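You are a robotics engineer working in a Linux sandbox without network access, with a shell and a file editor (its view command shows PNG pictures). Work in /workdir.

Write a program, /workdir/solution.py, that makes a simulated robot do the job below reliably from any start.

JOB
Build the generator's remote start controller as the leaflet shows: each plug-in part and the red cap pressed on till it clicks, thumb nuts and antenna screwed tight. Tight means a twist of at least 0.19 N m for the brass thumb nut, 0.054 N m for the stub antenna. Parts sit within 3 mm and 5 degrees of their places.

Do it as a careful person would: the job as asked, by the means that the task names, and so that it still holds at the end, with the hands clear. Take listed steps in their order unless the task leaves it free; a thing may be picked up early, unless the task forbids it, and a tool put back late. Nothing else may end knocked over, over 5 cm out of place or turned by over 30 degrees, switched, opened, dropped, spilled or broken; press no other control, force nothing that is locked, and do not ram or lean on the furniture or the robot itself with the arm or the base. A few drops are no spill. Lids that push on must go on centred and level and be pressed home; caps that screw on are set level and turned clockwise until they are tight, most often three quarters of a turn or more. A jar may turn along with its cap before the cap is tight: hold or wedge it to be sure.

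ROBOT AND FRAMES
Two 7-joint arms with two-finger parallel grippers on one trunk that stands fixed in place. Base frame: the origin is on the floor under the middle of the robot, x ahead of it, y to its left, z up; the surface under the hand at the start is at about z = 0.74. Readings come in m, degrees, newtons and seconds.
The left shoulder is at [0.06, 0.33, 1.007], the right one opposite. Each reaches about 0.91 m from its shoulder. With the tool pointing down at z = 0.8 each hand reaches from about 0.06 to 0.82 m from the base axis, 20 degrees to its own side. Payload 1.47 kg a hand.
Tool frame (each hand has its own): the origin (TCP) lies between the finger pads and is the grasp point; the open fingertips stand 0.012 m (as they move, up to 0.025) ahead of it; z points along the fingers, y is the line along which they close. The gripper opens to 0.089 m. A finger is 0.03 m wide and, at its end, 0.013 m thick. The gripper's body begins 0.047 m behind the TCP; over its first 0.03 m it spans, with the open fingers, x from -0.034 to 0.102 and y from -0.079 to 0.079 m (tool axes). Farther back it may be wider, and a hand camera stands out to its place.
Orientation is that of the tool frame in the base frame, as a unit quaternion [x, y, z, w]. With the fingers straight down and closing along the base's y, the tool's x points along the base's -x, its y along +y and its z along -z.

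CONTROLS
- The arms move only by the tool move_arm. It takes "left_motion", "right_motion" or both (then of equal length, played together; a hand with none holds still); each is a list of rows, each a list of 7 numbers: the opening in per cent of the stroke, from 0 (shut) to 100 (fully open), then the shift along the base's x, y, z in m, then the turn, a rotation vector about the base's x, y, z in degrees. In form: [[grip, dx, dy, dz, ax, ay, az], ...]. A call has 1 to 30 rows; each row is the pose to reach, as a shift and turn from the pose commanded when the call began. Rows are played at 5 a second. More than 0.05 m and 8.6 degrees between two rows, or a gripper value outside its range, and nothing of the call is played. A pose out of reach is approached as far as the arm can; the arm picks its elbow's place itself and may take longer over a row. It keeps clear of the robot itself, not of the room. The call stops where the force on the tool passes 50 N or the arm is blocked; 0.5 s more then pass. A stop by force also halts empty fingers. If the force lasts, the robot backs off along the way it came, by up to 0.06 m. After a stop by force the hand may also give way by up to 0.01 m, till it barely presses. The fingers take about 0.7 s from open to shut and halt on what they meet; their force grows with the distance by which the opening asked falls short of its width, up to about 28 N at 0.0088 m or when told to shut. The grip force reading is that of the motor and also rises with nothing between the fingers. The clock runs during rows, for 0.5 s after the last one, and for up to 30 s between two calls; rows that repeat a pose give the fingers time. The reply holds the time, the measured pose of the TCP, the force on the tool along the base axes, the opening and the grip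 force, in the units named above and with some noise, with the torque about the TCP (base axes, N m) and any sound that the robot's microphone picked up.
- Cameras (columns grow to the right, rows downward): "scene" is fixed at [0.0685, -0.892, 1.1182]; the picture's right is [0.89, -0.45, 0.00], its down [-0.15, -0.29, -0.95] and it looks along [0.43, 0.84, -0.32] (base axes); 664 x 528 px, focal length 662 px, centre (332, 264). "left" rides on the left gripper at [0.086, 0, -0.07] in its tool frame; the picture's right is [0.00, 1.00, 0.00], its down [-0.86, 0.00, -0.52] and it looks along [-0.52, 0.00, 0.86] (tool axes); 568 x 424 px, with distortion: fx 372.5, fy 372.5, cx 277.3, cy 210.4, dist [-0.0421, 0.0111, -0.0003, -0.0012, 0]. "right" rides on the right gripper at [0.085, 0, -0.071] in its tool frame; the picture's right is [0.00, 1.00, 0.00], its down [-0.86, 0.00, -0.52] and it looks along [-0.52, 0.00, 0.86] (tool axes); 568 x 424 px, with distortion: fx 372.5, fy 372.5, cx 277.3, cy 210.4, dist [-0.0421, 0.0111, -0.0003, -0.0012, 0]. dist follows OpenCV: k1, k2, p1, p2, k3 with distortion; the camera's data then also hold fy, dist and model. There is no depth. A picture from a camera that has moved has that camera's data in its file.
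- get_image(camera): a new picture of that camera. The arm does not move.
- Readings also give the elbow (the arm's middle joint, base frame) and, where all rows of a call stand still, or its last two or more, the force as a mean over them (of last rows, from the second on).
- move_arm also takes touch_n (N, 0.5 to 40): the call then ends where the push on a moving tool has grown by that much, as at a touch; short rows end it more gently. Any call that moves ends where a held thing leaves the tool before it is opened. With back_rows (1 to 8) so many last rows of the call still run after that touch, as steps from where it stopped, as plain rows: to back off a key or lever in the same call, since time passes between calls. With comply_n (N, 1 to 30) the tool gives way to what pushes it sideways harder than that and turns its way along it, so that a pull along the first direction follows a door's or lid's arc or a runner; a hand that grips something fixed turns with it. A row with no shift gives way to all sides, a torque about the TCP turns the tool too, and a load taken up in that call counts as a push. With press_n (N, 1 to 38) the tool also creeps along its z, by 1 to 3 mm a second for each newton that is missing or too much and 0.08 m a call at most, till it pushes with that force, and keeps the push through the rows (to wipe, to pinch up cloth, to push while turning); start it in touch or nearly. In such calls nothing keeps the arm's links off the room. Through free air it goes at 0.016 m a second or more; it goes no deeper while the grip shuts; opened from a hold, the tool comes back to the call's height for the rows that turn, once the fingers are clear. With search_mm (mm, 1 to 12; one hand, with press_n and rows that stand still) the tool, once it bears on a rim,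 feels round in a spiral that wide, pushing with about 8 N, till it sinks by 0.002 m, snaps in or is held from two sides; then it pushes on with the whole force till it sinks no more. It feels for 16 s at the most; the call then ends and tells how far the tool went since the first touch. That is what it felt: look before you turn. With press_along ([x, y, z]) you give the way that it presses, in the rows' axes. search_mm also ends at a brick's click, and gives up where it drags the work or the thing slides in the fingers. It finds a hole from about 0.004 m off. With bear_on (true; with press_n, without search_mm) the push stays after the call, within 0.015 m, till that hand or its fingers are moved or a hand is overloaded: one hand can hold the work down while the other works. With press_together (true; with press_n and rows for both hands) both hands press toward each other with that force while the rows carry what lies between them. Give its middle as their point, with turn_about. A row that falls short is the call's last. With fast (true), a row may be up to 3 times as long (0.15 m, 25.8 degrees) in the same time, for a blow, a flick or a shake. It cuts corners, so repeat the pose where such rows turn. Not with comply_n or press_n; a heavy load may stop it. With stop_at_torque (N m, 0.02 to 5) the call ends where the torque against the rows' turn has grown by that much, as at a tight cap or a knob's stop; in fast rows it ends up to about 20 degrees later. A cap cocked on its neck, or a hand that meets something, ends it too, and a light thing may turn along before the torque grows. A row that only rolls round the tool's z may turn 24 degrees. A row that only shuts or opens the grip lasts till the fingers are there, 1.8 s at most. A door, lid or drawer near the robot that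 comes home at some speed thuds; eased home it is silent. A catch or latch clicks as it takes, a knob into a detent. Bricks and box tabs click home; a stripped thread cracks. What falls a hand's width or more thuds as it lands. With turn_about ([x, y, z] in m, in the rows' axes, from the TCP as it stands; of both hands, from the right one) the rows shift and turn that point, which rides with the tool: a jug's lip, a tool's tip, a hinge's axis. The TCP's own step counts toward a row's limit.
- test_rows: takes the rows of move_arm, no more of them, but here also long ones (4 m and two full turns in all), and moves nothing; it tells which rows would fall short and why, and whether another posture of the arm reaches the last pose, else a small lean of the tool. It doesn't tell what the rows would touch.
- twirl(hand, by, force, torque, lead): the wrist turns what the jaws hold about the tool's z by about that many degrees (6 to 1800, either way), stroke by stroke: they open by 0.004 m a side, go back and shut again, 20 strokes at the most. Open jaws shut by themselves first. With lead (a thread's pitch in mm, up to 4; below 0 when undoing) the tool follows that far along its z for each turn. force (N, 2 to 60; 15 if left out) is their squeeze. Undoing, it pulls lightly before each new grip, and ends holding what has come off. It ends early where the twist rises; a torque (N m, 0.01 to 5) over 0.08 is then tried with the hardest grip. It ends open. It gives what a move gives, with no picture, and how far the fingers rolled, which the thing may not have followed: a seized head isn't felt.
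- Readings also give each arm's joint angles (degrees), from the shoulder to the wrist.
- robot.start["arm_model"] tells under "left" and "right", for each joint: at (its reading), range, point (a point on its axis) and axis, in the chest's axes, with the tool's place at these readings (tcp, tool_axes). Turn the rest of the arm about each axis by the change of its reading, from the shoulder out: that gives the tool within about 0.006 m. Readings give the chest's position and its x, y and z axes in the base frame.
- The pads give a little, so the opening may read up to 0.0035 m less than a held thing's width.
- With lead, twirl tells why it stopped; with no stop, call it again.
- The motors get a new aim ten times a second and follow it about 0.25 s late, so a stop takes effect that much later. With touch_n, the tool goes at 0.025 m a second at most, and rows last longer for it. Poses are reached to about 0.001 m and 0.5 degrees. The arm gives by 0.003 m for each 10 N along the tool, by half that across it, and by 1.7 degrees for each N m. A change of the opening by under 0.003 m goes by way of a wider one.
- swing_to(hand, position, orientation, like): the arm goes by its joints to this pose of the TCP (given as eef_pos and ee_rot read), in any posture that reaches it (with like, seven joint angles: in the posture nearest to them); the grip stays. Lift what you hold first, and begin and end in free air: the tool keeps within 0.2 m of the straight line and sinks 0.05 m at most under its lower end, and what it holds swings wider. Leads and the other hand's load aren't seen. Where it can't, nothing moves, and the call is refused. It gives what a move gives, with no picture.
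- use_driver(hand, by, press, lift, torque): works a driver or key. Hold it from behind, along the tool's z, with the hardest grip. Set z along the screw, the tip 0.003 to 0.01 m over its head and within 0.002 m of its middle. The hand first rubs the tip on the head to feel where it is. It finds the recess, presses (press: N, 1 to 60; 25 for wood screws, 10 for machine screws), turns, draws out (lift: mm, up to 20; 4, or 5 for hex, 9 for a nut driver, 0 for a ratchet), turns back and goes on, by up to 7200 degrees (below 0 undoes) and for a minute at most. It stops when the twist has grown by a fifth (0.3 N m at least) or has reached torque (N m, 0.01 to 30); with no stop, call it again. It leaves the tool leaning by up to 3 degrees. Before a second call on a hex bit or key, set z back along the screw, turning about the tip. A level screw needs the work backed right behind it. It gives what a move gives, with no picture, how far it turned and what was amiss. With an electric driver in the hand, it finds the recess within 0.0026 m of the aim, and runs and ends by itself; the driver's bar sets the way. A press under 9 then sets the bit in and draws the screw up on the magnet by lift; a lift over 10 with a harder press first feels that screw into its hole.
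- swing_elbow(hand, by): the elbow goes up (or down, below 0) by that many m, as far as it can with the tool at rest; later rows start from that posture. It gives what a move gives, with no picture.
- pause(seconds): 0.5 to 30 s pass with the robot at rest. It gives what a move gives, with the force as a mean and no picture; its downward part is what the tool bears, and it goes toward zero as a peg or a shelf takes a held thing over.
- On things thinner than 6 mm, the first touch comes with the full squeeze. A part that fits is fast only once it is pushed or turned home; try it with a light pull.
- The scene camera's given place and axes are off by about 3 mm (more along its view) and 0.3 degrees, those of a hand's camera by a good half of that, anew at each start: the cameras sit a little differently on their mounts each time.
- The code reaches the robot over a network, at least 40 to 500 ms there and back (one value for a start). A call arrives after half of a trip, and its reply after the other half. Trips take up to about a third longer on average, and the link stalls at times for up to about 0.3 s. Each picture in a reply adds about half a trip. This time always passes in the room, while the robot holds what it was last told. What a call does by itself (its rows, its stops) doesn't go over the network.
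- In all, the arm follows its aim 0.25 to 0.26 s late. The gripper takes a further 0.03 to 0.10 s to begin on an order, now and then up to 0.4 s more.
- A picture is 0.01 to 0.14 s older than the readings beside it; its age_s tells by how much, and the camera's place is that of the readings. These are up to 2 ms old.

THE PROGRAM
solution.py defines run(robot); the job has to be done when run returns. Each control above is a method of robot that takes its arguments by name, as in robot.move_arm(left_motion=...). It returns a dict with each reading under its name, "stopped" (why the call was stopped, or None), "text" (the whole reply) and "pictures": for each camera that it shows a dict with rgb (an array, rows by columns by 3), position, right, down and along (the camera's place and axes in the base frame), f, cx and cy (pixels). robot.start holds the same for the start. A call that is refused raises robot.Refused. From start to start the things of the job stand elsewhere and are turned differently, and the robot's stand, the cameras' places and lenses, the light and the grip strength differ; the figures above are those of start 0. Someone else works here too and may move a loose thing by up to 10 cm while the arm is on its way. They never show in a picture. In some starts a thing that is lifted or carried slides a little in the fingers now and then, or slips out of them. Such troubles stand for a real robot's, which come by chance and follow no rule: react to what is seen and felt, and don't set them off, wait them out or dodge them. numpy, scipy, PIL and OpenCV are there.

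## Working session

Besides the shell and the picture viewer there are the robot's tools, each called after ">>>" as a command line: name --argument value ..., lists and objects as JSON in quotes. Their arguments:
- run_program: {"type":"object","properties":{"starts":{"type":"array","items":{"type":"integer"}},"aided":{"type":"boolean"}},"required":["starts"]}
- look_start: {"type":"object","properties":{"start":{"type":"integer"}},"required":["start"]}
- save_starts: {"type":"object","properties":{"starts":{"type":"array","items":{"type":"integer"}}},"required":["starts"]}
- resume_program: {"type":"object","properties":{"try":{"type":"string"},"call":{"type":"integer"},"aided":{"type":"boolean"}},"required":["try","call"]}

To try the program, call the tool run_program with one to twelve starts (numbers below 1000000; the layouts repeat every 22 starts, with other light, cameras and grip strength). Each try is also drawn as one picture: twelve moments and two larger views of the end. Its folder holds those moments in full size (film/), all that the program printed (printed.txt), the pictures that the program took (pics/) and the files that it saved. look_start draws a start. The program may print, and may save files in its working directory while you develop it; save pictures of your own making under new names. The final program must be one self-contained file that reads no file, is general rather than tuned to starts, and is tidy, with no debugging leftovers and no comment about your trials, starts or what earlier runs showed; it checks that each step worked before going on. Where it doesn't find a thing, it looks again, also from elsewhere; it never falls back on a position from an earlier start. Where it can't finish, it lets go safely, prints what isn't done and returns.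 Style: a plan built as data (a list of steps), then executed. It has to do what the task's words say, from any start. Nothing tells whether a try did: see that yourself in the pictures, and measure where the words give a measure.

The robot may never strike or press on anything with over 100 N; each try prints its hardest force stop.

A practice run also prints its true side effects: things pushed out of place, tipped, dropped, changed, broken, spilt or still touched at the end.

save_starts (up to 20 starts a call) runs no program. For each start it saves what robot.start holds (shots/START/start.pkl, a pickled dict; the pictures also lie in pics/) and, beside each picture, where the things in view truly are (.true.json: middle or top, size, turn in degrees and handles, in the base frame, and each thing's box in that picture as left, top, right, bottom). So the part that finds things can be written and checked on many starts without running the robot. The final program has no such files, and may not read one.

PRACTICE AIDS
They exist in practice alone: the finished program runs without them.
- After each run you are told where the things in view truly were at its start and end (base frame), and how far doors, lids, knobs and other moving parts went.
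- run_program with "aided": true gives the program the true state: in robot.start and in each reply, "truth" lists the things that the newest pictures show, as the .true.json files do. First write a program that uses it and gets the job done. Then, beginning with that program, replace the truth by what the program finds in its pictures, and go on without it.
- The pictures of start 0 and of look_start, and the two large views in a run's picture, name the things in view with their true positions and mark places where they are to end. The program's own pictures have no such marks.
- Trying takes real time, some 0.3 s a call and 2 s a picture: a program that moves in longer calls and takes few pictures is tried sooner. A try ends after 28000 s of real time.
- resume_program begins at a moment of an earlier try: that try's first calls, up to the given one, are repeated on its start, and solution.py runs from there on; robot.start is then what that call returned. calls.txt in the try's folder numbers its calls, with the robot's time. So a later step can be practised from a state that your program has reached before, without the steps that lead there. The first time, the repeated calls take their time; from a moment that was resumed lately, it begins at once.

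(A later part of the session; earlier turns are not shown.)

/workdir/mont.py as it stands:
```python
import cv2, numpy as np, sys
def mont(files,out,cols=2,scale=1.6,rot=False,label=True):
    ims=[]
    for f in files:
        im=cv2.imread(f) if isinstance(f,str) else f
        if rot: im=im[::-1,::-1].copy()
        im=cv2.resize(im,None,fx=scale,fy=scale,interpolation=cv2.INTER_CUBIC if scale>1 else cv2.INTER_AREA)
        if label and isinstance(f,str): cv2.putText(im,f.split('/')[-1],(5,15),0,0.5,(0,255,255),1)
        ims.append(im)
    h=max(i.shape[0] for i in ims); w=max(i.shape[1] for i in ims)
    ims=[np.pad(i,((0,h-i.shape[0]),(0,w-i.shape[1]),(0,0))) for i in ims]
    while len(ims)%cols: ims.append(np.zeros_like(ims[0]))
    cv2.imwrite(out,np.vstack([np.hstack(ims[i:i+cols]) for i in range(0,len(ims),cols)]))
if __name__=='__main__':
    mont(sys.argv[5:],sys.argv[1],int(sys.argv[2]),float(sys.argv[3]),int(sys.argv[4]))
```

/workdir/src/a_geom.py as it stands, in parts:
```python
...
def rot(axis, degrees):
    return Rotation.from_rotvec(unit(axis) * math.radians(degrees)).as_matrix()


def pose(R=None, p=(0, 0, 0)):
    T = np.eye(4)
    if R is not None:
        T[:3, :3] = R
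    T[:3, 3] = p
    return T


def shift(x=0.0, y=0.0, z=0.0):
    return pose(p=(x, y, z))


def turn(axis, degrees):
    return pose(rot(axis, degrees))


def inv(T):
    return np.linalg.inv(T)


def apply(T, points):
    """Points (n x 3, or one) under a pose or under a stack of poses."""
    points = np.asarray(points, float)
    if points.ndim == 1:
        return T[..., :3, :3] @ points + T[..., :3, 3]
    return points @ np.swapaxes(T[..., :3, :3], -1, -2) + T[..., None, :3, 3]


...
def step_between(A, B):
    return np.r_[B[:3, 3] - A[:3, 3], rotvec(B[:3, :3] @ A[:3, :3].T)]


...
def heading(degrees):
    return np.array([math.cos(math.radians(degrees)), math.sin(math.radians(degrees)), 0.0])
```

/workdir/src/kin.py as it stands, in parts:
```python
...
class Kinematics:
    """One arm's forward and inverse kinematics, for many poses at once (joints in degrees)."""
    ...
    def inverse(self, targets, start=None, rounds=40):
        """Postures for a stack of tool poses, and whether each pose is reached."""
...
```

>>> run_program --starts '[0,1,3,17]' --aided true

```text
start 0: the program ran to its end; ended at 62 s after 29 calls; force stops 0; side effects: none; picture: runs/004_start0/film.png
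truly, at the start (base frame, m): circuit board middle [0.454, 0.464, 0.755], turned -179.0 degrees; clear cover middle [0.725, 0.062, 0.785], turned -87.0 degrees; cube relay middle [0.647, -0.394, 0.76], turned -2.0 degrees; cube relay middle [0.721, -0.15, 0.76], turned -165.0 degrees; cube relay middle [0.615, 0.061, 0.754], turned 87.0 degrees; cube relay middle [0.502, -0.438, 0.76], turned 30.0 degrees; yellow blade fuse middle [0.377, -0.125, 0.744], turned -155.0 degrees; green blade fuse middle [0.672, -0.228, 0.744], turned 120.0 degrees; red blade fuse middle [0.383, -0.293, 0.744], turned -179.0 degrees; blue blade fuse middle [0.468, -0.409, 0.744], turned -158.0 degrees; green terminal block middle [0.715, -0.227, 0.753], turned 114.0 degrees; orange terminal block middle [0.709, -0.306, 0.753], turned -39.0 degrees; blue wireless module middle [0.404, -0.443, 0.75], turned -158.0 degrees; red timer module middle [0.659, -0.346, 0.75], turned -101.0 degrees; stub antenna middle [0.669, 0.423, 0.8], turned -88.0 degrees; red mushroom cap middle [0.736, 0.469, 0.752], turned 96.0 degrees
truly, at the end (base frame, m): circuit board middle [0.454, 0.464, 0.755], turned -179.0 degrees; clear cover middle [0.725, 0.062, 0.785], turned -87.0 degrees; cube relay middle [0.647, -0.394, 0.76], turned -2.0 degrees; cube relay middle [0.721, -0.15, 0.76], turned -165.0 degrees; cube relay middle [0.615, 0.061, 0.754], turned 87.0 degrees; cube relay middle [0.502, -0.438, 0.76], turned 30.0 degrees; yellow blade fuse middle [0.377, -0.125, 0.744], turned -155.0 degrees; green blade fuse middle [0.672, -0.228, 0.744], turned 120.0 degrees; red blade fuse middle [0.383, -0.293, 0.744], turned -179.0 degrees; blue blade fuse middle [0.468, -0.409, 0.744], turned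 -158.0 degrees; green terminal block middle [0.715, -0.227, 0.753], turned 114.0 degrees; orange terminal block middle [0.709, -0.306, 0.753], turned -39.0 degrees; blue wireless module middle [0.404, -0.443, 0.75], turned -158.0 degrees; red timer module middle [0.659, -0.346, 0.75], turned -101.0 degrees; stub antenna middle [0.669, 0.423, 0.8], turned -88.0 degrees; red mushroom cap middle [0.736, 0.469, 0.752], turned 96.0 degrees
left [ True] [-64. -37.  34. 124.  20.  88. 143.] [-62.1, -36.1, 32.9, 124.3, 18.8, 87.2, 144.5] None 6.8 5.4 [ 0.1 -0.6  0.3]
right [ True] [  21.   53.   35.   42.   -8.  109. -133.] [22.7, 52.1, 31.6, 42.4, -5.8, 108.8, -133.8] None 9.4 3.2 [-0.2  0.3  0.1]
right [ True] [  7.  15.  35. 106. -10.  63. 146.] [10.7, 14.0, 31.0, 106.4, -8.9, 62.7, 145.0] None 16.0 4.6 [-0.2  0.1 -0. ]
right [ True] [ 13.  28.  35.  89. -23.  65.  64.] [12.7, 28.7, 35.7, 88.9, -23.3, 65.3, 64.0] None 18.8 2.5 [ 0.1 -0.2 -0.3]
right [ True] [  -5.   18.   35.   87.    3.  101. -150.] [-5.9, 18.1, 35.9, 86.9, 2.5, 101.2, -149.2] None 24.1 5.0 [-0.1 -0.1  0.7]
right [ True] [   5.   43.   35.   50.  -16.  104. -148.] [6.9, 42.7, 31.4, 49.3, -13.8, 103.7, -148.8] None 26.0 1.7 [ 0.6  0.1 -0.3]
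right [False] [ -25.   29.   35.   72.  -14.   97. -172.] [-23.4, 28.1, 32.5, 72.4, -13.1, 96.6, -172.3] None 27.8 1.3 [-0.6 -0.1  0.2]
right [False] [ -34.    7.   35.   99.   -3.  102. -178.] [-49.3, 8.8, 52.4, 98.7, -5.4, 101.9, -175.5] None 29.5 1.3 [-0.5  0.1  0.7]
left [ True] [   2.   33.   35.   75.   -3.   99. -144.] [1.1, 32.8, 35.7, 75.7, -3.5, 98.4, -144.0] None 36.3 5.7 [-0.4 -0.2 -0.3]
left [ True] [ -8.  -0.  35. 122.  -1.  59. 127.] [0.9, -0.3, 25.8, 122.1, -0.6, 58.7, 126.8] None 42.8 4.3 [ 0.  -0.2 -0.5]
left [ True] [ -2.  12.  35. 109. -13.  57.  49.] [2.3, 11.9, 30.2, 109.3, -12.1, 56.5, 48.1] None 45.5 2.4 [-0.1  0.3 -0.1]
left [ True] [ -21.    9.   35.   96.    1.  101. -165.] [-24.3, 9.7, 38.6, 96.2, 0.5, 101.5, -164.8] None 50.8 4.7 [-0.1  0.2  0.4]
left [ True] [ -12.   32.   35.   67.  -13.   98. -159.] [-11.1, 32.0, 34.3, 67.2, -12.8, 98.0, -159.6] None 52.7 1.6 [ 0.6  0.3 -0.1]
left [False] [-35.  33.  35.  66. -19. 100. 177.] [-31.3, 31.7, 29.2, 66.2, -15.8, 98.7, 175.3] None 60.4 6.1 [-0.2 -0.  -0.5]
left [False] [-46.  11.  35.  94. -11. 103. 170.] [-42.6, 10.5, 31.0, 94.3, -10.1, 102.1, 169.5] None 62.1 1.7 [ 0.1 -0.1  0.3]
total 73.95197033882141 1797843617.5933433

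start 1: the program ran to its end; ended at 71 s after 29 calls; force stops 0; side effects: none; picture: runs/004_start1/film.png
truly, at the start (base frame, m): circuit board middle [0.458, 0.362, 0.755], turned -82.0 degrees; clear cover middle [0.719, 0.037, 0.785], turned -91.0 degrees; cube relay middle [0.733, -0.246, 0.76], turned -13.0 degrees; cube relay middle [0.649, -0.357, 0.76], turned 178.0 degrees; cube relay middle [0.412, -0.141, 0.76], turned 11.0 degrees; cube relay middle [0.453, -0.424, 0.76], turned -82.0 degrees; yellow blade fuse middle [0.681, -0.283, 0.744], turned 121.0 degrees; green blade fuse middle [0.379, -0.234, 0.752], turned -169.0 degrees; red blade fuse middle [0.557, -0.47, 0.744], turned -69.0 degrees; blue blade fuse middle [0.53, -0.148, 0.744], turned -90.0 degrees; green terminal block middle [0.379, -0.375, 0.753], turned -165.0 degrees; orange terminal block middle [0.511, -0.448, 0.753], turned -87.0 degrees; blue wireless module middle [0.671, -0.215, 0.75], turned 136.0 degrees; red timer module middle [0.358, -0.252, 0.75], turned 99.0 degrees; stub antenna middle [0.675, 0.398, 0.8], turned -96.0 degrees; red mushroom cap middle [0.753, 0.433, 0.752], turned -77.0 degrees
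truly, at the end (base frame, m): circuit board middle [0.458, 0.362, 0.755], turned -82.0 degrees; clear cover middle [0.719, 0.037, 0.785], turned -91.0 degrees; cube relay middle [0.733, -0.246, 0.76], turned -13.0 degrees; cube relay middle [0.649, -0.357, 0.76], turned 178.0 degrees; cube relay middle [0.412, -0.141, 0.76], turned 11.0 degrees; cube relay middle [0.453, -0.424, 0.76], turned -82.0 degrees; yellow blade fuse middle [0.681, -0.283, 0.744], turned 121.0 degrees; green blade fuse middle [0.379, -0.234, 0.752], turned -169.0 degrees; red blade fuse middle [0.557, -0.47, 0.744], turned -69.0 degrees; blue blade fuse middle [0.53, -0.148, 0.744], turned -90.0 degrees; green terminal block middle [0.379, -0.375, 0.753], turned -165.0 degrees; orange terminal block middle [0.511, -0.448, 0.753], turned -87.0 degrees; blue wireless module middle [0.671, -0.215, 0.75], turned 136.0 degrees; red timer module middle [0.358, -0.252, 0.75], turned 99.0 degrees; stub antenna middle [0.675, 0.398, 0.8], turned -96.0 degrees; red mushroom cap middle [0.753, 0.433, 0.752], turned -77.0 degrees
left [ True] [-64. -37.  34. 124.  20.  88. 144.] [-62.6, -36.1, 33.2, 124.2, 19.1, 87.3, 144.3] None 6.4 5.4 [ 0.  -0.1  0.4]
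right [ True] [  16.   45.   35.   56.   -6.  104. -134.] [16.1, 44.9, 34.2, 56.2, -5.3, 103.6, -134.6] None 8.7 2.8 [-0.5  0.2 -0.2]
right [ True] [  4.  10.  35. 111.  -7.  61. 142.] [8.4, 9.5, 30.4, 111.6, -6.3, 61.0, 141.3] None 15.3 4.7 [ 0.  -0.5 -0.3]
right [ True] [ 10.  24.  35.  95. -21.  63.  61.] [10.6, 23.7, 34.4, 95.2, -20.2, 62.5, 60.8] None 18.2 2.5 [-0.4  0.4 -0.4]
right [ True] [  -9.   14.   35.   91.    3.  101. -153.] [-10.4, 14.3, 36.9, 91.4, 3.0, 100.4, -152.6] None 23.6 4.1 [-0.3 -0.3 -0.3]
right [ True] [   1.   38.   35.   58.  -14.  101. -150.] [1.6, 37.9, 33.3, 57.9, -13.1, 100.7, -150.2] None 25.6 1.4 [ 0.1  0.3 -0.3]
right [False] [ -28.   27.   35.   74.  -14.   96. -174.] [-26.1, 26.8, 32.3, 74.0, -12.9, 96.1, -175.0] None 28.2 2.1 [0.4 1.  0. ]
right [False] [-37.   6.  35. 100.  -4. 102. 179.] [9.7, 5.1, -14.1, 99.7, -0.7, 101.5, 175.0] None 37.2 7.0 [ 0.5  0.3 -0.5]
left [ True] [   5.   34.   35.   74.   -3.   99. -142.] [4.3, 34.2, 35.5, 73.8, -3.3, 98.5, -141.3] None 44.1 5.0 [-0.1 -0.  -0.5]
left [ True] [ -5.   1.  35. 121.  -2.  59. 131.] [4.4, 1.0, 25.5, 120.7, -1.4, 59.1, 130.8] None 50.7 5.2 [ 0.3 -0.1  0. ]
left [ True] [  1.  14.  35. 107. -15.  58.  52.] [2.0, 14.0, 33.8, 107.2, -14.2, 57.3, 51.8] None 53.5 2.6 [-0.1 -0.7  0.4]
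left [ True] [ -18.    9.   35.   97.    3.  101. -163.] [-19.5, 9.0, 36.3, 96.7, 2.4, 100.9, -162.3] None 59.0 4.4 [-0.  -0.6  0.2]
left [ True] [  -9.   31.   35.   68.  -12.   97. -157.] [-9.0, 31.4, 34.5, 68.3, -12.0, 97.3, -157.1] None 61.0 1.6 [ 0.3 -0.3 -0.2]
left [False] [-34.  30.  35.  71. -17.  98. 179.] [-25.5, 27.1, 21.7, 71.5, -10.5, 96.1, 175.3] None 68.8 7.1 [-0.  -0.3 -0.1]
left [False] [-44.   8.  35.  97.  -9. 102. 172.] [-44.0, 7.6, 34.2, 97.9, -8.2, 101.4, 171.1] None 70.6 1.7 [-0.6 -0.  -0.3]
total 81.4269597530365 1797843616.81618

start 3: the program ran to its end; ended at 59 s after 26 calls; force stops 0; side effects: none; picture: runs/004_start3/film.png
truly, at the start (base frame, m): circuit board middle [0.511, 0.363, 0.755], turned -88.0 degrees; clear cover middle [0.777, 0.017, 0.785], turned -92.0 degrees; cube relay middle [0.457, -0.127, 0.772], turned -153.0 degrees; cube relay middle [0.419, -0.451, 0.76], turned 60.0 degrees; cube relay middle [0.55, -0.467, 0.76], turned 74.0 degrees; cube relay middle [0.666, -0.076, 0.751], turned 53.0 degrees; yellow blade fuse middle [0.701, -0.242, 0.744], turned 6.0 degrees; green blade fuse middle [0.651, -0.027, 0.753], turned -180.0 degrees; red blade fuse middle [0.428, -0.368, 0.744], turned -121.0 degrees; blue blade fuse middle [0.798, -0.32, 0.744], turned 150.0 degrees; green terminal block middle [0.595, -0.198, 0.753], turned 113.0 degrees; orange terminal block middle [0.699, -0.152, 0.751], turned -45.0 degrees; blue wireless module middle [0.683, -0.487, 0.75], turned -104.0 degrees; red timer module middle [0.7, -0.377, 0.752], turned 66.0 degrees; stub antenna middle [0.731, 0.386, 0.8], turned -80.0 degrees; red mushroom cap middle [0.58, 0.146, 0.764], turned 18.0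 degrees
truly, at the end (base frame, m): circuit board middle [0.511, 0.363, 0.755], turned -88.0 degrees; clear cover middle [0.777, 0.017, 0.785], turned -92.0 degrees; cube relay middle [0.457, -0.127, 0.772], turned -153.0 degrees; cube relay middle [0.419, -0.451, 0.76], turned 60.0 degrees; cube relay middle [0.55, -0.467, 0.76], turned 74.0 degrees; cube relay middle [0.666, -0.076, 0.751], turned 53.0 degrees; yellow blade fuse middle [0.701, -0.242, 0.744], turned 6.0 degrees; green blade fuse middle [0.651, -0.027, 0.753], turned -180.0 degrees; red blade fuse middle [0.428, -0.368, 0.744], turned -121.0 degrees; green terminal block middle [0.595, -0.198, 0.753], turned 113.0 degrees; orange terminal block middle [0.699, -0.152, 0.751], turned -45.0 degrees; blue wireless module middle [0.683, -0.487, 0.75], turned -104.0 degrees; red timer module middle [0.7, -0.377, 0.752], turned 66.0 degrees; stub antenna middle [0.731, 0.386, 0.8], turned -80.0 degrees; red mushroom cap middle [0.58, 0.146, 0.764], turned 18.0 degrees; brass thumb nut middle [0.758, 0.347, 0.765], turned -131.0 degrees
left [ True] [-64. -37.  34. 124.  20.  88. 144.] [-62.6, -36.0, 33.3, 124.1, 19.0, 87.4, 144.3] None 6.7 6.0 [ 0.3 -0.5 -0.1]
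refused [False] [[  23.   62.   33.   36.  -13.  121. -140.]] it found no way there; nothing moved
right [ True] [  1.  18.  35. 102. -12.  64. 140.] [4.9, 17.4, 30.3, 102.1, -10.6, 63.9, 138.7] None 13.6 5.2 [0.4 0.3 0.1]
right [ True] [  8.  31.  35.  85. -24.  66.  57.] [8.7, 31.4, 34.2, 84.4, -23.5, 66.5, 57.0] None 16.5 2.5 [-0.2 -0.   0. ]
right [ True] [  -8.   26.   35.   76.   -3.  106. -153.] [-9.2, 26.2, 36.6, 76.2, -3.8, 105.8, -152.6] None 21.8 4.3 [-0.2 -0.4  0.5]
refused [False] [[  11.   58.   31.   36.  -22.  118. -157.]] it found no way there; nothing moved
right [False] [ -19.   46.   35.   43.  -24.  109. -176.] [-19.1, 47.1, 36.5, 42.1, -24.9, 109.5, -175.4] None 24.6 2.0 [0.2 1.2 0.7]
right [False] [ -33.   20.   35.   84.  -11.  106. -178.] [-40.2, 22.2, 44.4, 83.2, -13.5, 106.8, -175.5] None 27.3 2.2 [0.9 0.3 0.4]
left [ True] [  15.   55.   35.   36.  -12.  114. -141.] [15.4, 56.3, 36.4, 34.9, -13.3, 115.1, -140.4] None 34.0 6.0 [ 0.8 -0.1  0.6]
left [ True] [ -3.  14.  35. 106. -10.  63. 136.] [-4.1, 14.6, 35.9, 106.5, -10.2, 62.8, 135.6] None 40.6 5.7 [-0.   0.3 -0.1]
left [ True] [  4.  27.  35.  91. -22.  64.  54.] [5.0, 26.9, 33.2, 90.7, -20.8, 63.3, 53.6] None 43.6 1.9 [ 0.5 -0.4  0.1]
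left [ True] [ -12.   24.   35.   79.   -3.  105. -157.] [-12.6, 23.7, 35.3, 79.2, -3.4, 105.2, -157.2] None 48.9 4.6 [0.  0.4 0.1]
refused [False] [[   6.   55.   33.   36.  -22.  115. -159.]] it found no way there; nothing moved
left [False] [ -21.   49.   35.   39.  -25.  110. -179.] [-24.3, 50.9, 47.2, 39.0, -34.1, 112.2, -176.3] None 51.1 1.6 [-0.3  0.2 -0.7]
left [False] [-36.  21.  35.  82. -13. 107. 179.] [-23.9, 19.0, 18.8, 82.2, -8.3, 105.9, 174.9] None 59.1 7.1 [0.1 0.2 0.2]
total 69.74687266349792 1797843618.582159

start 17: the program ran to its end; ended at 69 s after 29 calls; force stops 0; side effects: none; picture: runs/004_start17/film.png
truly, at the start (base frame, m): circuit board middle [0.312, 0.278, 0.755], turned -170.0 degrees; clear cover middle [0.565, 0.0, 0.785], turned -90.0 degrees; cube relay middle [0.31, -0.502, 0.76], turned 14.0 degrees; cube relay middle [0.342, -0.203, 0.76], turned -89.0 degrees; cube relay middle [0.587, -0.187, 0.76], turned 99.0 degrees; cube relay middle [0.242, -0.481, 0.76], turned 105.0 degrees; yellow blade fuse middle [0.225, -0.318, 0.744], turned 83.0 degrees; green blade fuse middle [0.416, -0.484, 0.744], turned -116.0 degrees; red blade fuse middle [0.573, -0.413, 0.744], turned 115.0 degrees; blue blade fuse middle [0.518, -0.286, 0.744], turned 39.0 degrees; green terminal block middle [0.504, -0.44, 0.753], turned 76.0 degrees; orange terminal block middle [0.224, -0.206, 0.753], turned 18.0 degrees; blue wireless module middle [0.584, -0.278, 0.75], turned 61.0 degrees; red timer module middle [0.273, -0.161, 0.762], turned 111.0 degrees; stub antenna middle [0.532, 0.369, 0.8], turned -89.0 degrees; red mushroom cap middle [0.498, 0.154, 0.752], turned 117.0 degrees
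truly, at the end (base frame, m): circuit board middle [0.312, 0.278, 0.755], turned -170.0 degrees; clear cover middle [0.565, 0.0, 0.785], turned -90.0 degrees; cube relay middle [0.31, -0.502, 0.76], turned 14.0 degrees; cube relay middle [0.342, -0.203, 0.76], turned -89.0 degrees; cube relay middle [0.587, -0.187, 0.76], turned 99.0 degrees; cube relay middle [0.242, -0.481, 0.76], turned 105.0 degrees; yellow blade fuse middle [0.225, -0.318, 0.744], turned 83.0 degrees; green blade fuse middle [0.416, -0.484, 0.744], turned -116.0 degrees; red blade fuse middle [0.573, -0.413, 0.744], turned 115.0 degrees; blue blade fuse middle [0.518, -0.286, 0.744], turned 39.0 degrees; green terminal block middle [0.504, -0.44, 0.753], turned 76.0 degrees; orange terminal block middle [0.224, -0.206, 0.753], turned 18.0 degrees; blue wireless module middle [0.584, -0.278, 0.75], turned 61.0 degrees; red timer module middle [0.273, -0.161, 0.762], turned 111.0 degrees; stub antenna middle [0.532, 0.369, 0.8], turned -89.0 degrees; red mushroom cap middle [0.498, 0.154, 0.752], turned 117.0 degrees
left [ True] [-64. -37.  34. 124.  20.  88. 143.] [-62.8, -36.2, 33.4, 124.2, 19.0, 87.3, 144.2] None 6.7 5.9 [0.1 0.1 0. ]
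right [ True] [   8.    9.   35.  106.   13.   86. -139.] [8.8, 9.1, 34.2, 105.8, 12.6, 86.1, -139.4] None 9.2 3.4 [ 0.4  0.5 -0.7]
right [ True] [ 10. -22.  35. 140.  14.  61. 135.] [9.1, -22.4, 35.2, 139.8, 14.0, 60.4, 135.0] None 15.9 5.1 [ 0.2 -0.3  0.1]
right [ True] [ 12.  -6.  35. 128.  -2.  54.  59.] [14.1, -6.3, 33.5, 127.7, -2.3, 54.3, 58.9] None 18.8 2.1 [-0.2  0.4  0. ]
right [ True] [ -17.  -23.   35.  124.   19.  101. -168.] [-13.0, -22.5, 31.7, 124.2, 18.3, 100.8, -166.4] None 24.5 4.8 [-0.2  0.1 -0. ]
right [ True] [ -13.   -2.   35.  107.    6.   86. -159.] [-13.3, -1.0, 35.6, 106.8, 5.4, 86.6, -158.9] None 26.3 1.4 [ 0.9 -0.1 -0. ]
right [ True] [-47.  -9.  35. 113.   2.  87. 167.] [-43.2, -8.1, 31.7, 113.3, 1.6, 86.7, 167.5] None 34.0 6.0 [-0.2 -0.6  0.1]
right [ True] [-55. -31.  35. 129.   5. 101. 152.] [-53.6, -30.3, 33.8, 129.0, 4.9, 100.7, 152.9] None 35.7 1.5 [-0.4  0.3  0.1]
left [ True] [   8.    9.   35.  106.   12.   86. -139.] [5.0, 9.6, 38.5, 105.6, 11.7, 86.1, -138.6] None 42.5 6.1 [0.1 0.1 0.1]
left [ True] [ 10. -22.  35. 140.  14.  60. 136.] [9.0, -22.4, 35.4, 139.7, 14.1, 60.5, 135.0] None 49.2 5.6 [-0.1  0.5 -0.4]
left [ True] [ 12.  -7.  35. 128.  -1.  54.  58.] [13.9, -6.4, 33.5, 127.8, -2.0, 54.3, 58.5] None 52.0 2.5 [ 0.1 -0.5 -0.3]
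left [ True] [ -17.  -23.   35.  124.   19.  101. -168.] [-12.8, -22.0, 31.8, 123.8, 18.0, 100.9, -166.4] None 57.7 4.8 [0.  0.1 0.5]
left [ True] [ -13.   -1.   35.  107.    6.   86. -159.] [-13.2, -1.1, 35.5, 106.9, 5.4, 86.3, -158.7] None 59.5 1.4 [ 0.7  0.3 -0. ]
left [ True] [-46.  -9.  35. 113.   2.  86. 167.] [-43.0, -8.3, 31.8, 113.4, 1.7, 86.5, 167.6] None 67.2 7.8 [-0.1 -0.4 -0.3]
left [ True] [-55. -31.  35. 129.   5. 101. 152.] [-53.3, -30.3, 33.6, 129.0, 4.9, 100.6, 153.1] None 68.9 2.0 [-0.4 -0.1  0.2]
total 84.60515594482422 1797843616.8344636
```

```bash
cd /workdir; tail -qn1 runs/*/printed.txt | cut -c1-100
```

```text
([0.52, -0.27, 0.75], 0.3, 90, 0) [ 0.557 -0.27   0.946] None 32.8 [-33.4, 59.3, 75.9, 67.5, -39.4, 
total 73.95197033882141 1797843617.5933433
total 81.4269597530365 1797843616.81618
total 84.60515594482422 1797843616.8344636
total 69.74687266349792 1797843618.582159
```

```bash
cd /workdir; P=runs/004_start1/pics; python3 mont.py v/a.png 4 0.85 1 $(ls $P/*.png | grep -v 000_)
```

```text
(no output)
```

View /workdir/v/a.png

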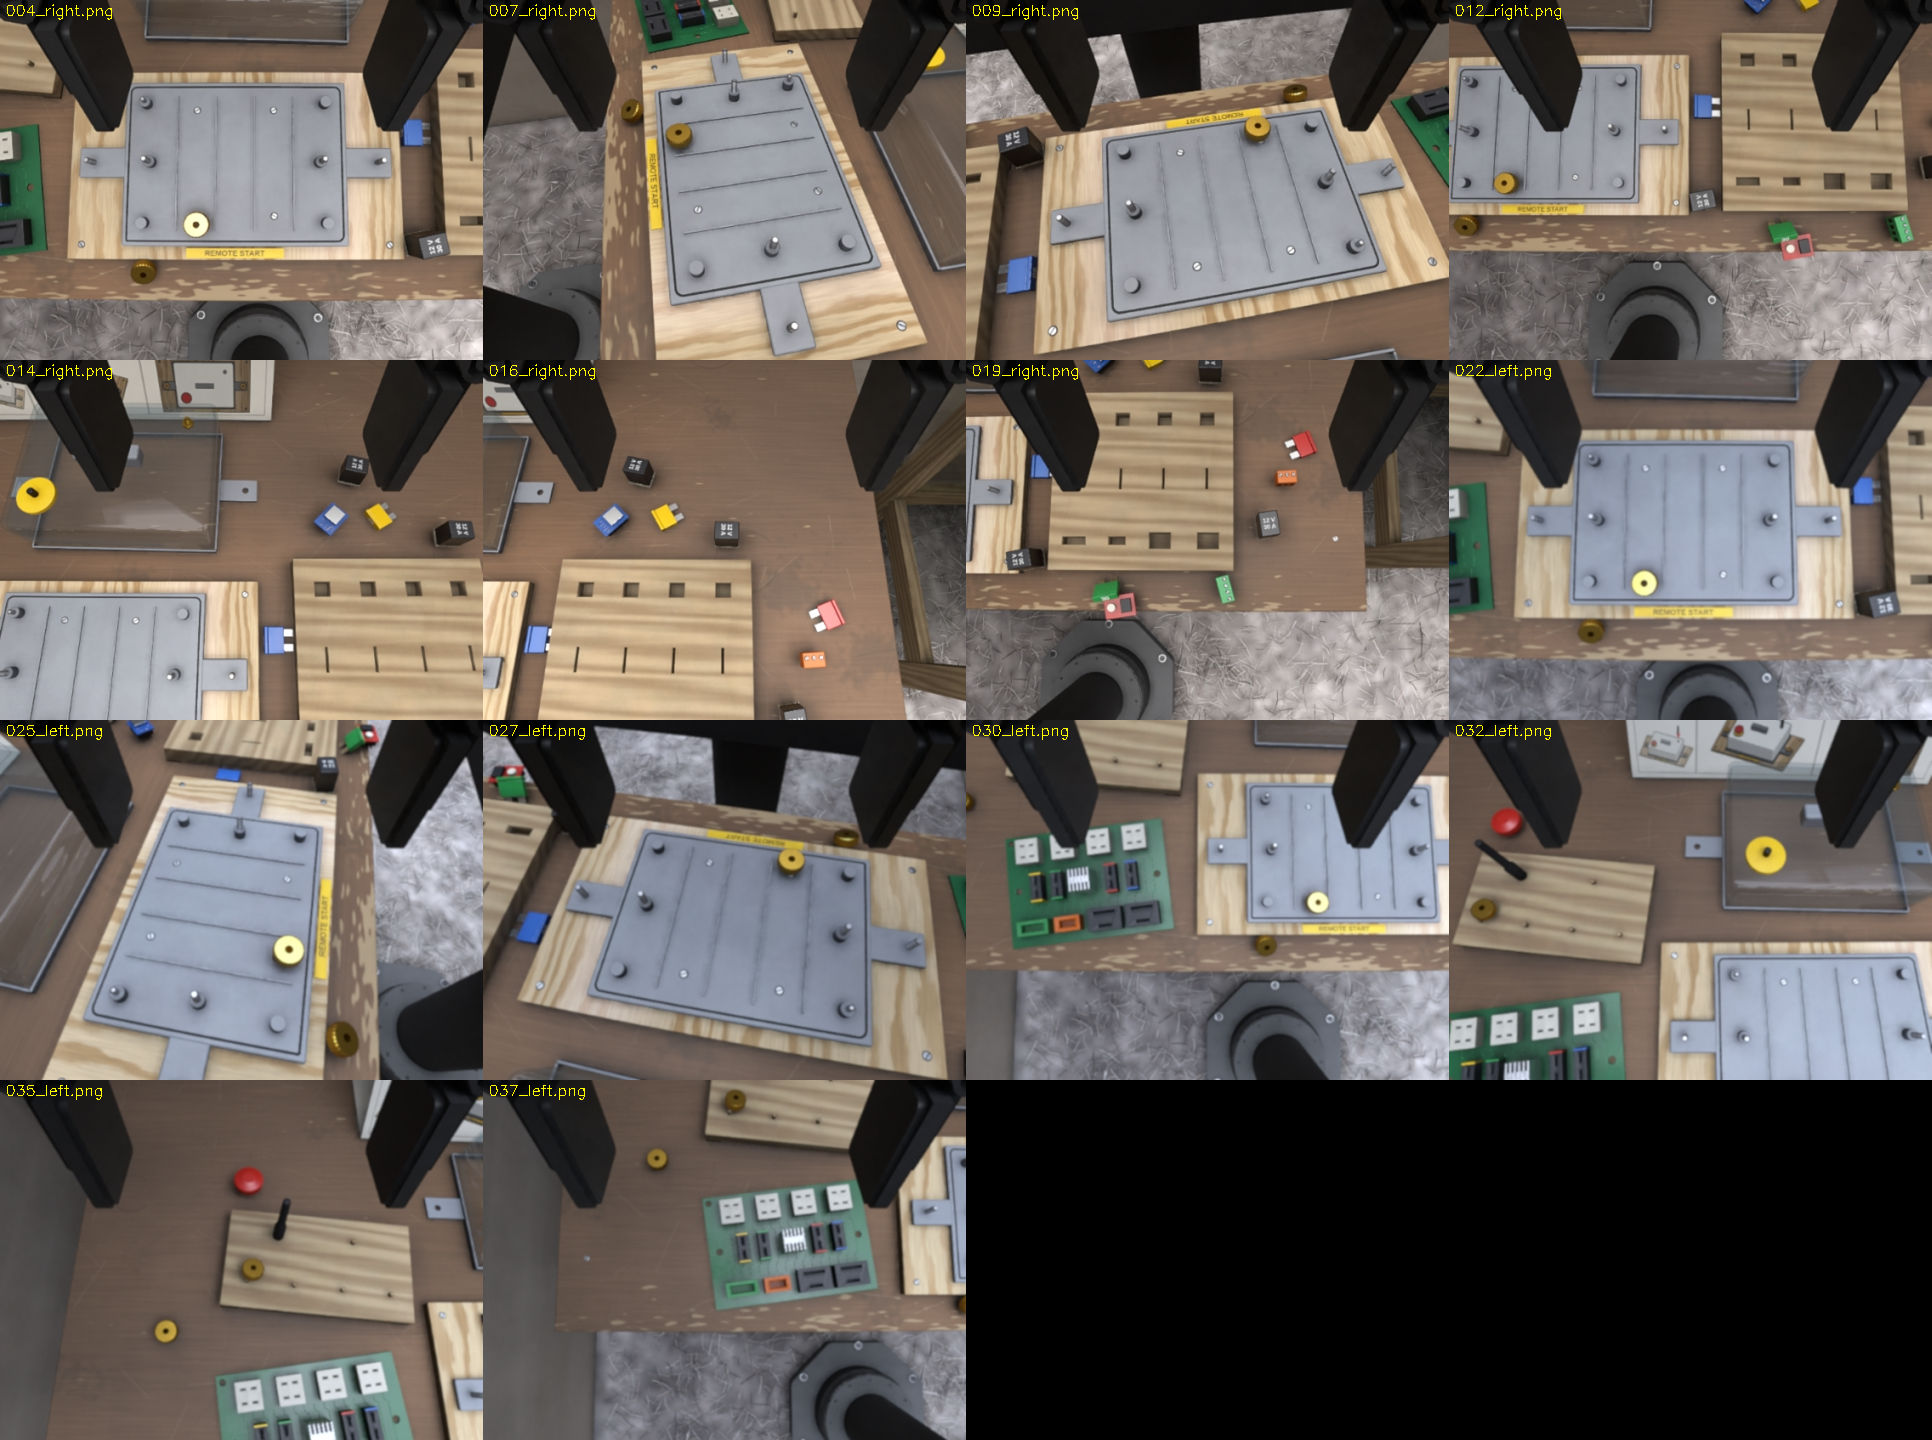

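```bash
cd /workdir; cat > x_common.py <<'EOF'
import time,json
LOG=open('log.txt','w')
def log(*a):
    print(*a,file=LOG,flush=True)
np.set_printoptions(precision=4,suppress=True,linewidth=170)
def cam_pose(target, dist, elev, az):
    a=heading(az)*math.cos(math.radians(elev))-Z*math.sin(math.radians(elev))
    r=heading(az+90)
    return pose(np.array([r,np.cross(a,r),a]).T,np.array(target)-dist*a)
def tool_of(r,h):
    return pose(Rotation.from_quat(r[h+'_ee_rot']).as_matrix(),r[h+'_eef_pos'])
def cam_of(p):
    return pose(Rotation.from_matrix(np.array([p['right'],p['down'],p['along']]).T).as_matrix(),p['position'])
def down(yaw,p,tilt=0):
    return pose(rot(Z,yaw)@rot(Y,180+tilt),p)
class Ex:
    def __init__(s,robot):
        s.robot=robot; d=s.r=robot.start
        chest=pose(np.array(d['chest axes']).T,d['chest position'])
        am=d.get('arm_model') or __import__('pickle').load(open('/workdir/shots/0/start.pkl','rb'))['arm_model']
        s.K={h:Kinematics(am[h],chest) for h in ('left','right')}
        s.M={h:pose(np.array([[0,1,0],[-0.8563,0,-0.5166],[-0.5166,0,0.8563]]).T,(0.086,0,-0.07)) for h in s.K}
        s.grip={h:100 for h in s.K}
        s.truth=d.get('truth')
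    def thing(s,name):
        return [t for t in s.truth if t['name']==name]
    def upd(s,r,h,what):
        s.r=r
        extra=[l for l in r['text'].split('\n') if not l.startswith(('left_','right_','chest','time_s','left j','right j'))]
        log(what,h,r['time_s'],r['stopped'],'p',r[h+'_eef_pos'],'F',r[h+'_contact_force'],'T',r[h+'_torque'],'gap',r[h+'_finger_gap'],r[h+'_grasp_force'],extra)
        return r
    def go(s,h,T):
        q,ok=s.K[h].inverse(T[None])
        try:
            s.upd(s.robot.swing_to(hand=h,position=T[:3,3].tolist(),orientation=Rotation.from_matrix(T[:3,:3]).as_quat().tolist(),like=q[0].tolist()),h,'swing')
        except s.robot.Refused as e:
            log('refused',ok,q.round(),e); return False
        return True
    def look(s,h,*a):
        if s.go(h,cam_pose(*a)@inv(s.M[h])):
            s.pic(h,a)
    def pic(s,h,note=''):
        r=s.robot.get_image(camera=h); log('pic',h,s.r['time_s'],note)
        if r.get('truth'): s.truth=r['truth']
        return r
    def tool(s,h): return tool_of(s.r,h)
    def move(s,h,T=None,grip=None,speed=0.2,hold=0,**kw):
        if grip is not None: s.grip[h]=grip
        st=np.zeros(6) if T is None else step_between(s.tool(h),T)
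        n=max(1,int(np.ceil(max(np.linalg.norm(st[:3])/(speed*0.2),np.degrees(np.linalg.norm(st[3:]))/8))))
        rows=[[float(s.grip[h])]+(st[:3]*i/n).tolist()+np.degrees(st[3:]*i/n).tolist() for i in range(1,n+1)]
        rows+=[rows[-1]]*hold
        return s.upd(s.robot.move_arm(**{h+'_motion':rows},**kw),h,'move')
    def rel(s,h,d,**kw):
        return s.move(h,shift(*d)@s.tool(h),**kw)
EOF
cat > x_geo.py <<'EOF'
def run(robot):
    e=Ex(robot)
    import os
    st=int(os.getcwd().split('start')[-1])%22
    cc=e.thing('clear cover')[0]['centre']; bx,by=cc[0]-0.245,cc[1]
    def orbit(h,c,azs=(0,-60,-120,-180,60,120),d=0.155,el=42):
        e.look(h,c,0.19,80,0 if h=='x' else (-20 if h=='right' else 20)*-1)
        for az in azs: e.look(h,c,d,el,az)
    C=lambda n,i=0:e.thing(n)[i]['centre']
    if st==0:
        e.go('right',down(30,(0.4,-0.35,1.05)))
        b=C('circuit board')
        e.look('left',b,0.24,88,0)
        for az in (0,-90,180,90): e.look('left',b,0.2,45,az)
        for dx,dy in ((0.05,0.03),(-0.05,0.03),(-0.05,-0.03),(0.05,-0.03)): e.look('left',np.array(b)+[dx,dy,0],0.16,85,90)
        e.look('left',b,0.22,22,-90); 
        e.go('left',down(-90,(0.45,0.3,1.0)))
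        e.look('left',[bx,by,0.755],0.28,88,-90)
        for az in (-90,0,90,180): e.look('left',[bx,by,0.755],0.25,45,az)
        for dy in (-0.11,0.11):
            e.look('left',[bx+0.02,by+dy,0.76],0.16,30,0)
            e.look('left',[bx+0.02,by+dy,0.76],0.17,75,0)
    if st==19:
        e.go('right',down(30,(0.4,-0.35,1.05)))
        e.go('left',down(0,(0.55,0.25,1.05)))
        for c,d,el,az in (([0,0,0.8],0.3,60,0),([0,0,0.8],0.3,35,0),([0,0,0.8],0.25,55,-70),([0,0.12,0.76],0.22,55,-40),([-0.04,0.07,0.82],0.16,35,-20),([0.05,-0.07,0.82],0.18,30,-20),([0,0,0.82],0.16,35,-10),([0,0,0.82],0.18,35,-80)):
            e.look('left',np.array([cc[0],cc[1],0])+c,d,el,az)
        a=C('stub antenna')
        for az in (0,-50,50): e.look('left',a,0.2,35,az)
        e.look('left',np.array(a)-[0.02,0.05,0.04],0.3,70,0)
    if st==17:
        e.go('right',down(30,(0.4,-0.35,1.05)))
        for y in (0.13,0.0,-0.13):
            for x,z in ((0.80,0.93),(0.76,0.85)): e.look('left' if y>=0 else 'right',[x,y,z],0.19,35,0)
            if y==0: e.go('left',down(0,(0.45,0.35,1.05)))
        e.go('right',down(30,(0.4,-0.35,1.05)))
        orbit('left',C('red mushroom cap'),azs=(30,-30,-90),d=0.17,el=48)
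        e.look('left',[0.44,0.06,0.75],0.17,50,-60)
        e.look('left',[0.44,0.06,0.75],0.19,80,-60)
        e.look('left',[cc[0],cc[1],0.78],0.3,88,-90)
        e.look('left',[cc[0],cc[1]+0.1,0.78],0.22,88,-90)
    if st in (16,3,21,6):
        e.go('left',down(-30,(0.4,0.35,1.05)))
        L={16:['red timer module','green terminal block'],3:['orange terminal block','red timer module'],21:['green terminal block','blue wireless module'],6:['blue wireless module']}[st]
        for c in [C(n) for n in L]:
            orbit('right',c,azs=(30,90,150,-90),el=48,d=0.16)
    if st==20:
        # held parts, seen by the other hand
        H=pose(rot(X,-90)@rot(Z,-90),(0.45,-0.05,1.02))
        items=[(e.thing(n)[i],w,z) for n,i,w,z in (('cube relay',3,90,0.79),('red blade fuse',0,0,0.7662),('orange terminal block',0,0,0.78),('red timer module',0,0,0.771),('blue wireless module',0,0,0.783),('green terminal block',0,0,0.792))]
        e.go('left',down(-90,(0.45,0.3,1.05)))
        for k,(t,w,z) in enumerate(items):
            c=t['centre']; yaw=(t['yaw']+w)%180
            e.go('right',down(yaw,(c[0],c[1],0.9)))
            e.move('right',down(yaw,(c[0],c[1],z)),grip=50)
            e.move('right',grip=0)
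            e.rel('right',(0,0,0.12))
            e.pic('right',t['name'])
            e.go('right',H)
            p=apply(H,[0,0,0.03])
            if k==0:
                for az,el,d in ((-90,60,0.3),(0,20,0.3),(-45,20,0.3)): e.look('left',apply(H,[0.02,0,-0.06]),d,el,az)
            e.look('left',p,0.16,5,-90)
            e.look('left',p,0.16,45,-90)
            e.look('left',p,0.17,20,-40)
            e.go('right',H@turn(Z,90)); e.pic('left')
            e.look('left',p,0.16,45,-90)
            e.go('right',H@turn(Z,180)); e.pic('left')
            e.go('right',down(yaw,(c[0],c[1],0.9)))
            e.move('right',down(yaw,(c[0],c[1],z+0.0005)))
            e.move('right',grip=50); e.rel('right',(0,0,0.12))
EOF
cat src/a_geom.py src/kin.py x_common.py x_geo.py > solution.py
```

```text
(no output)
```

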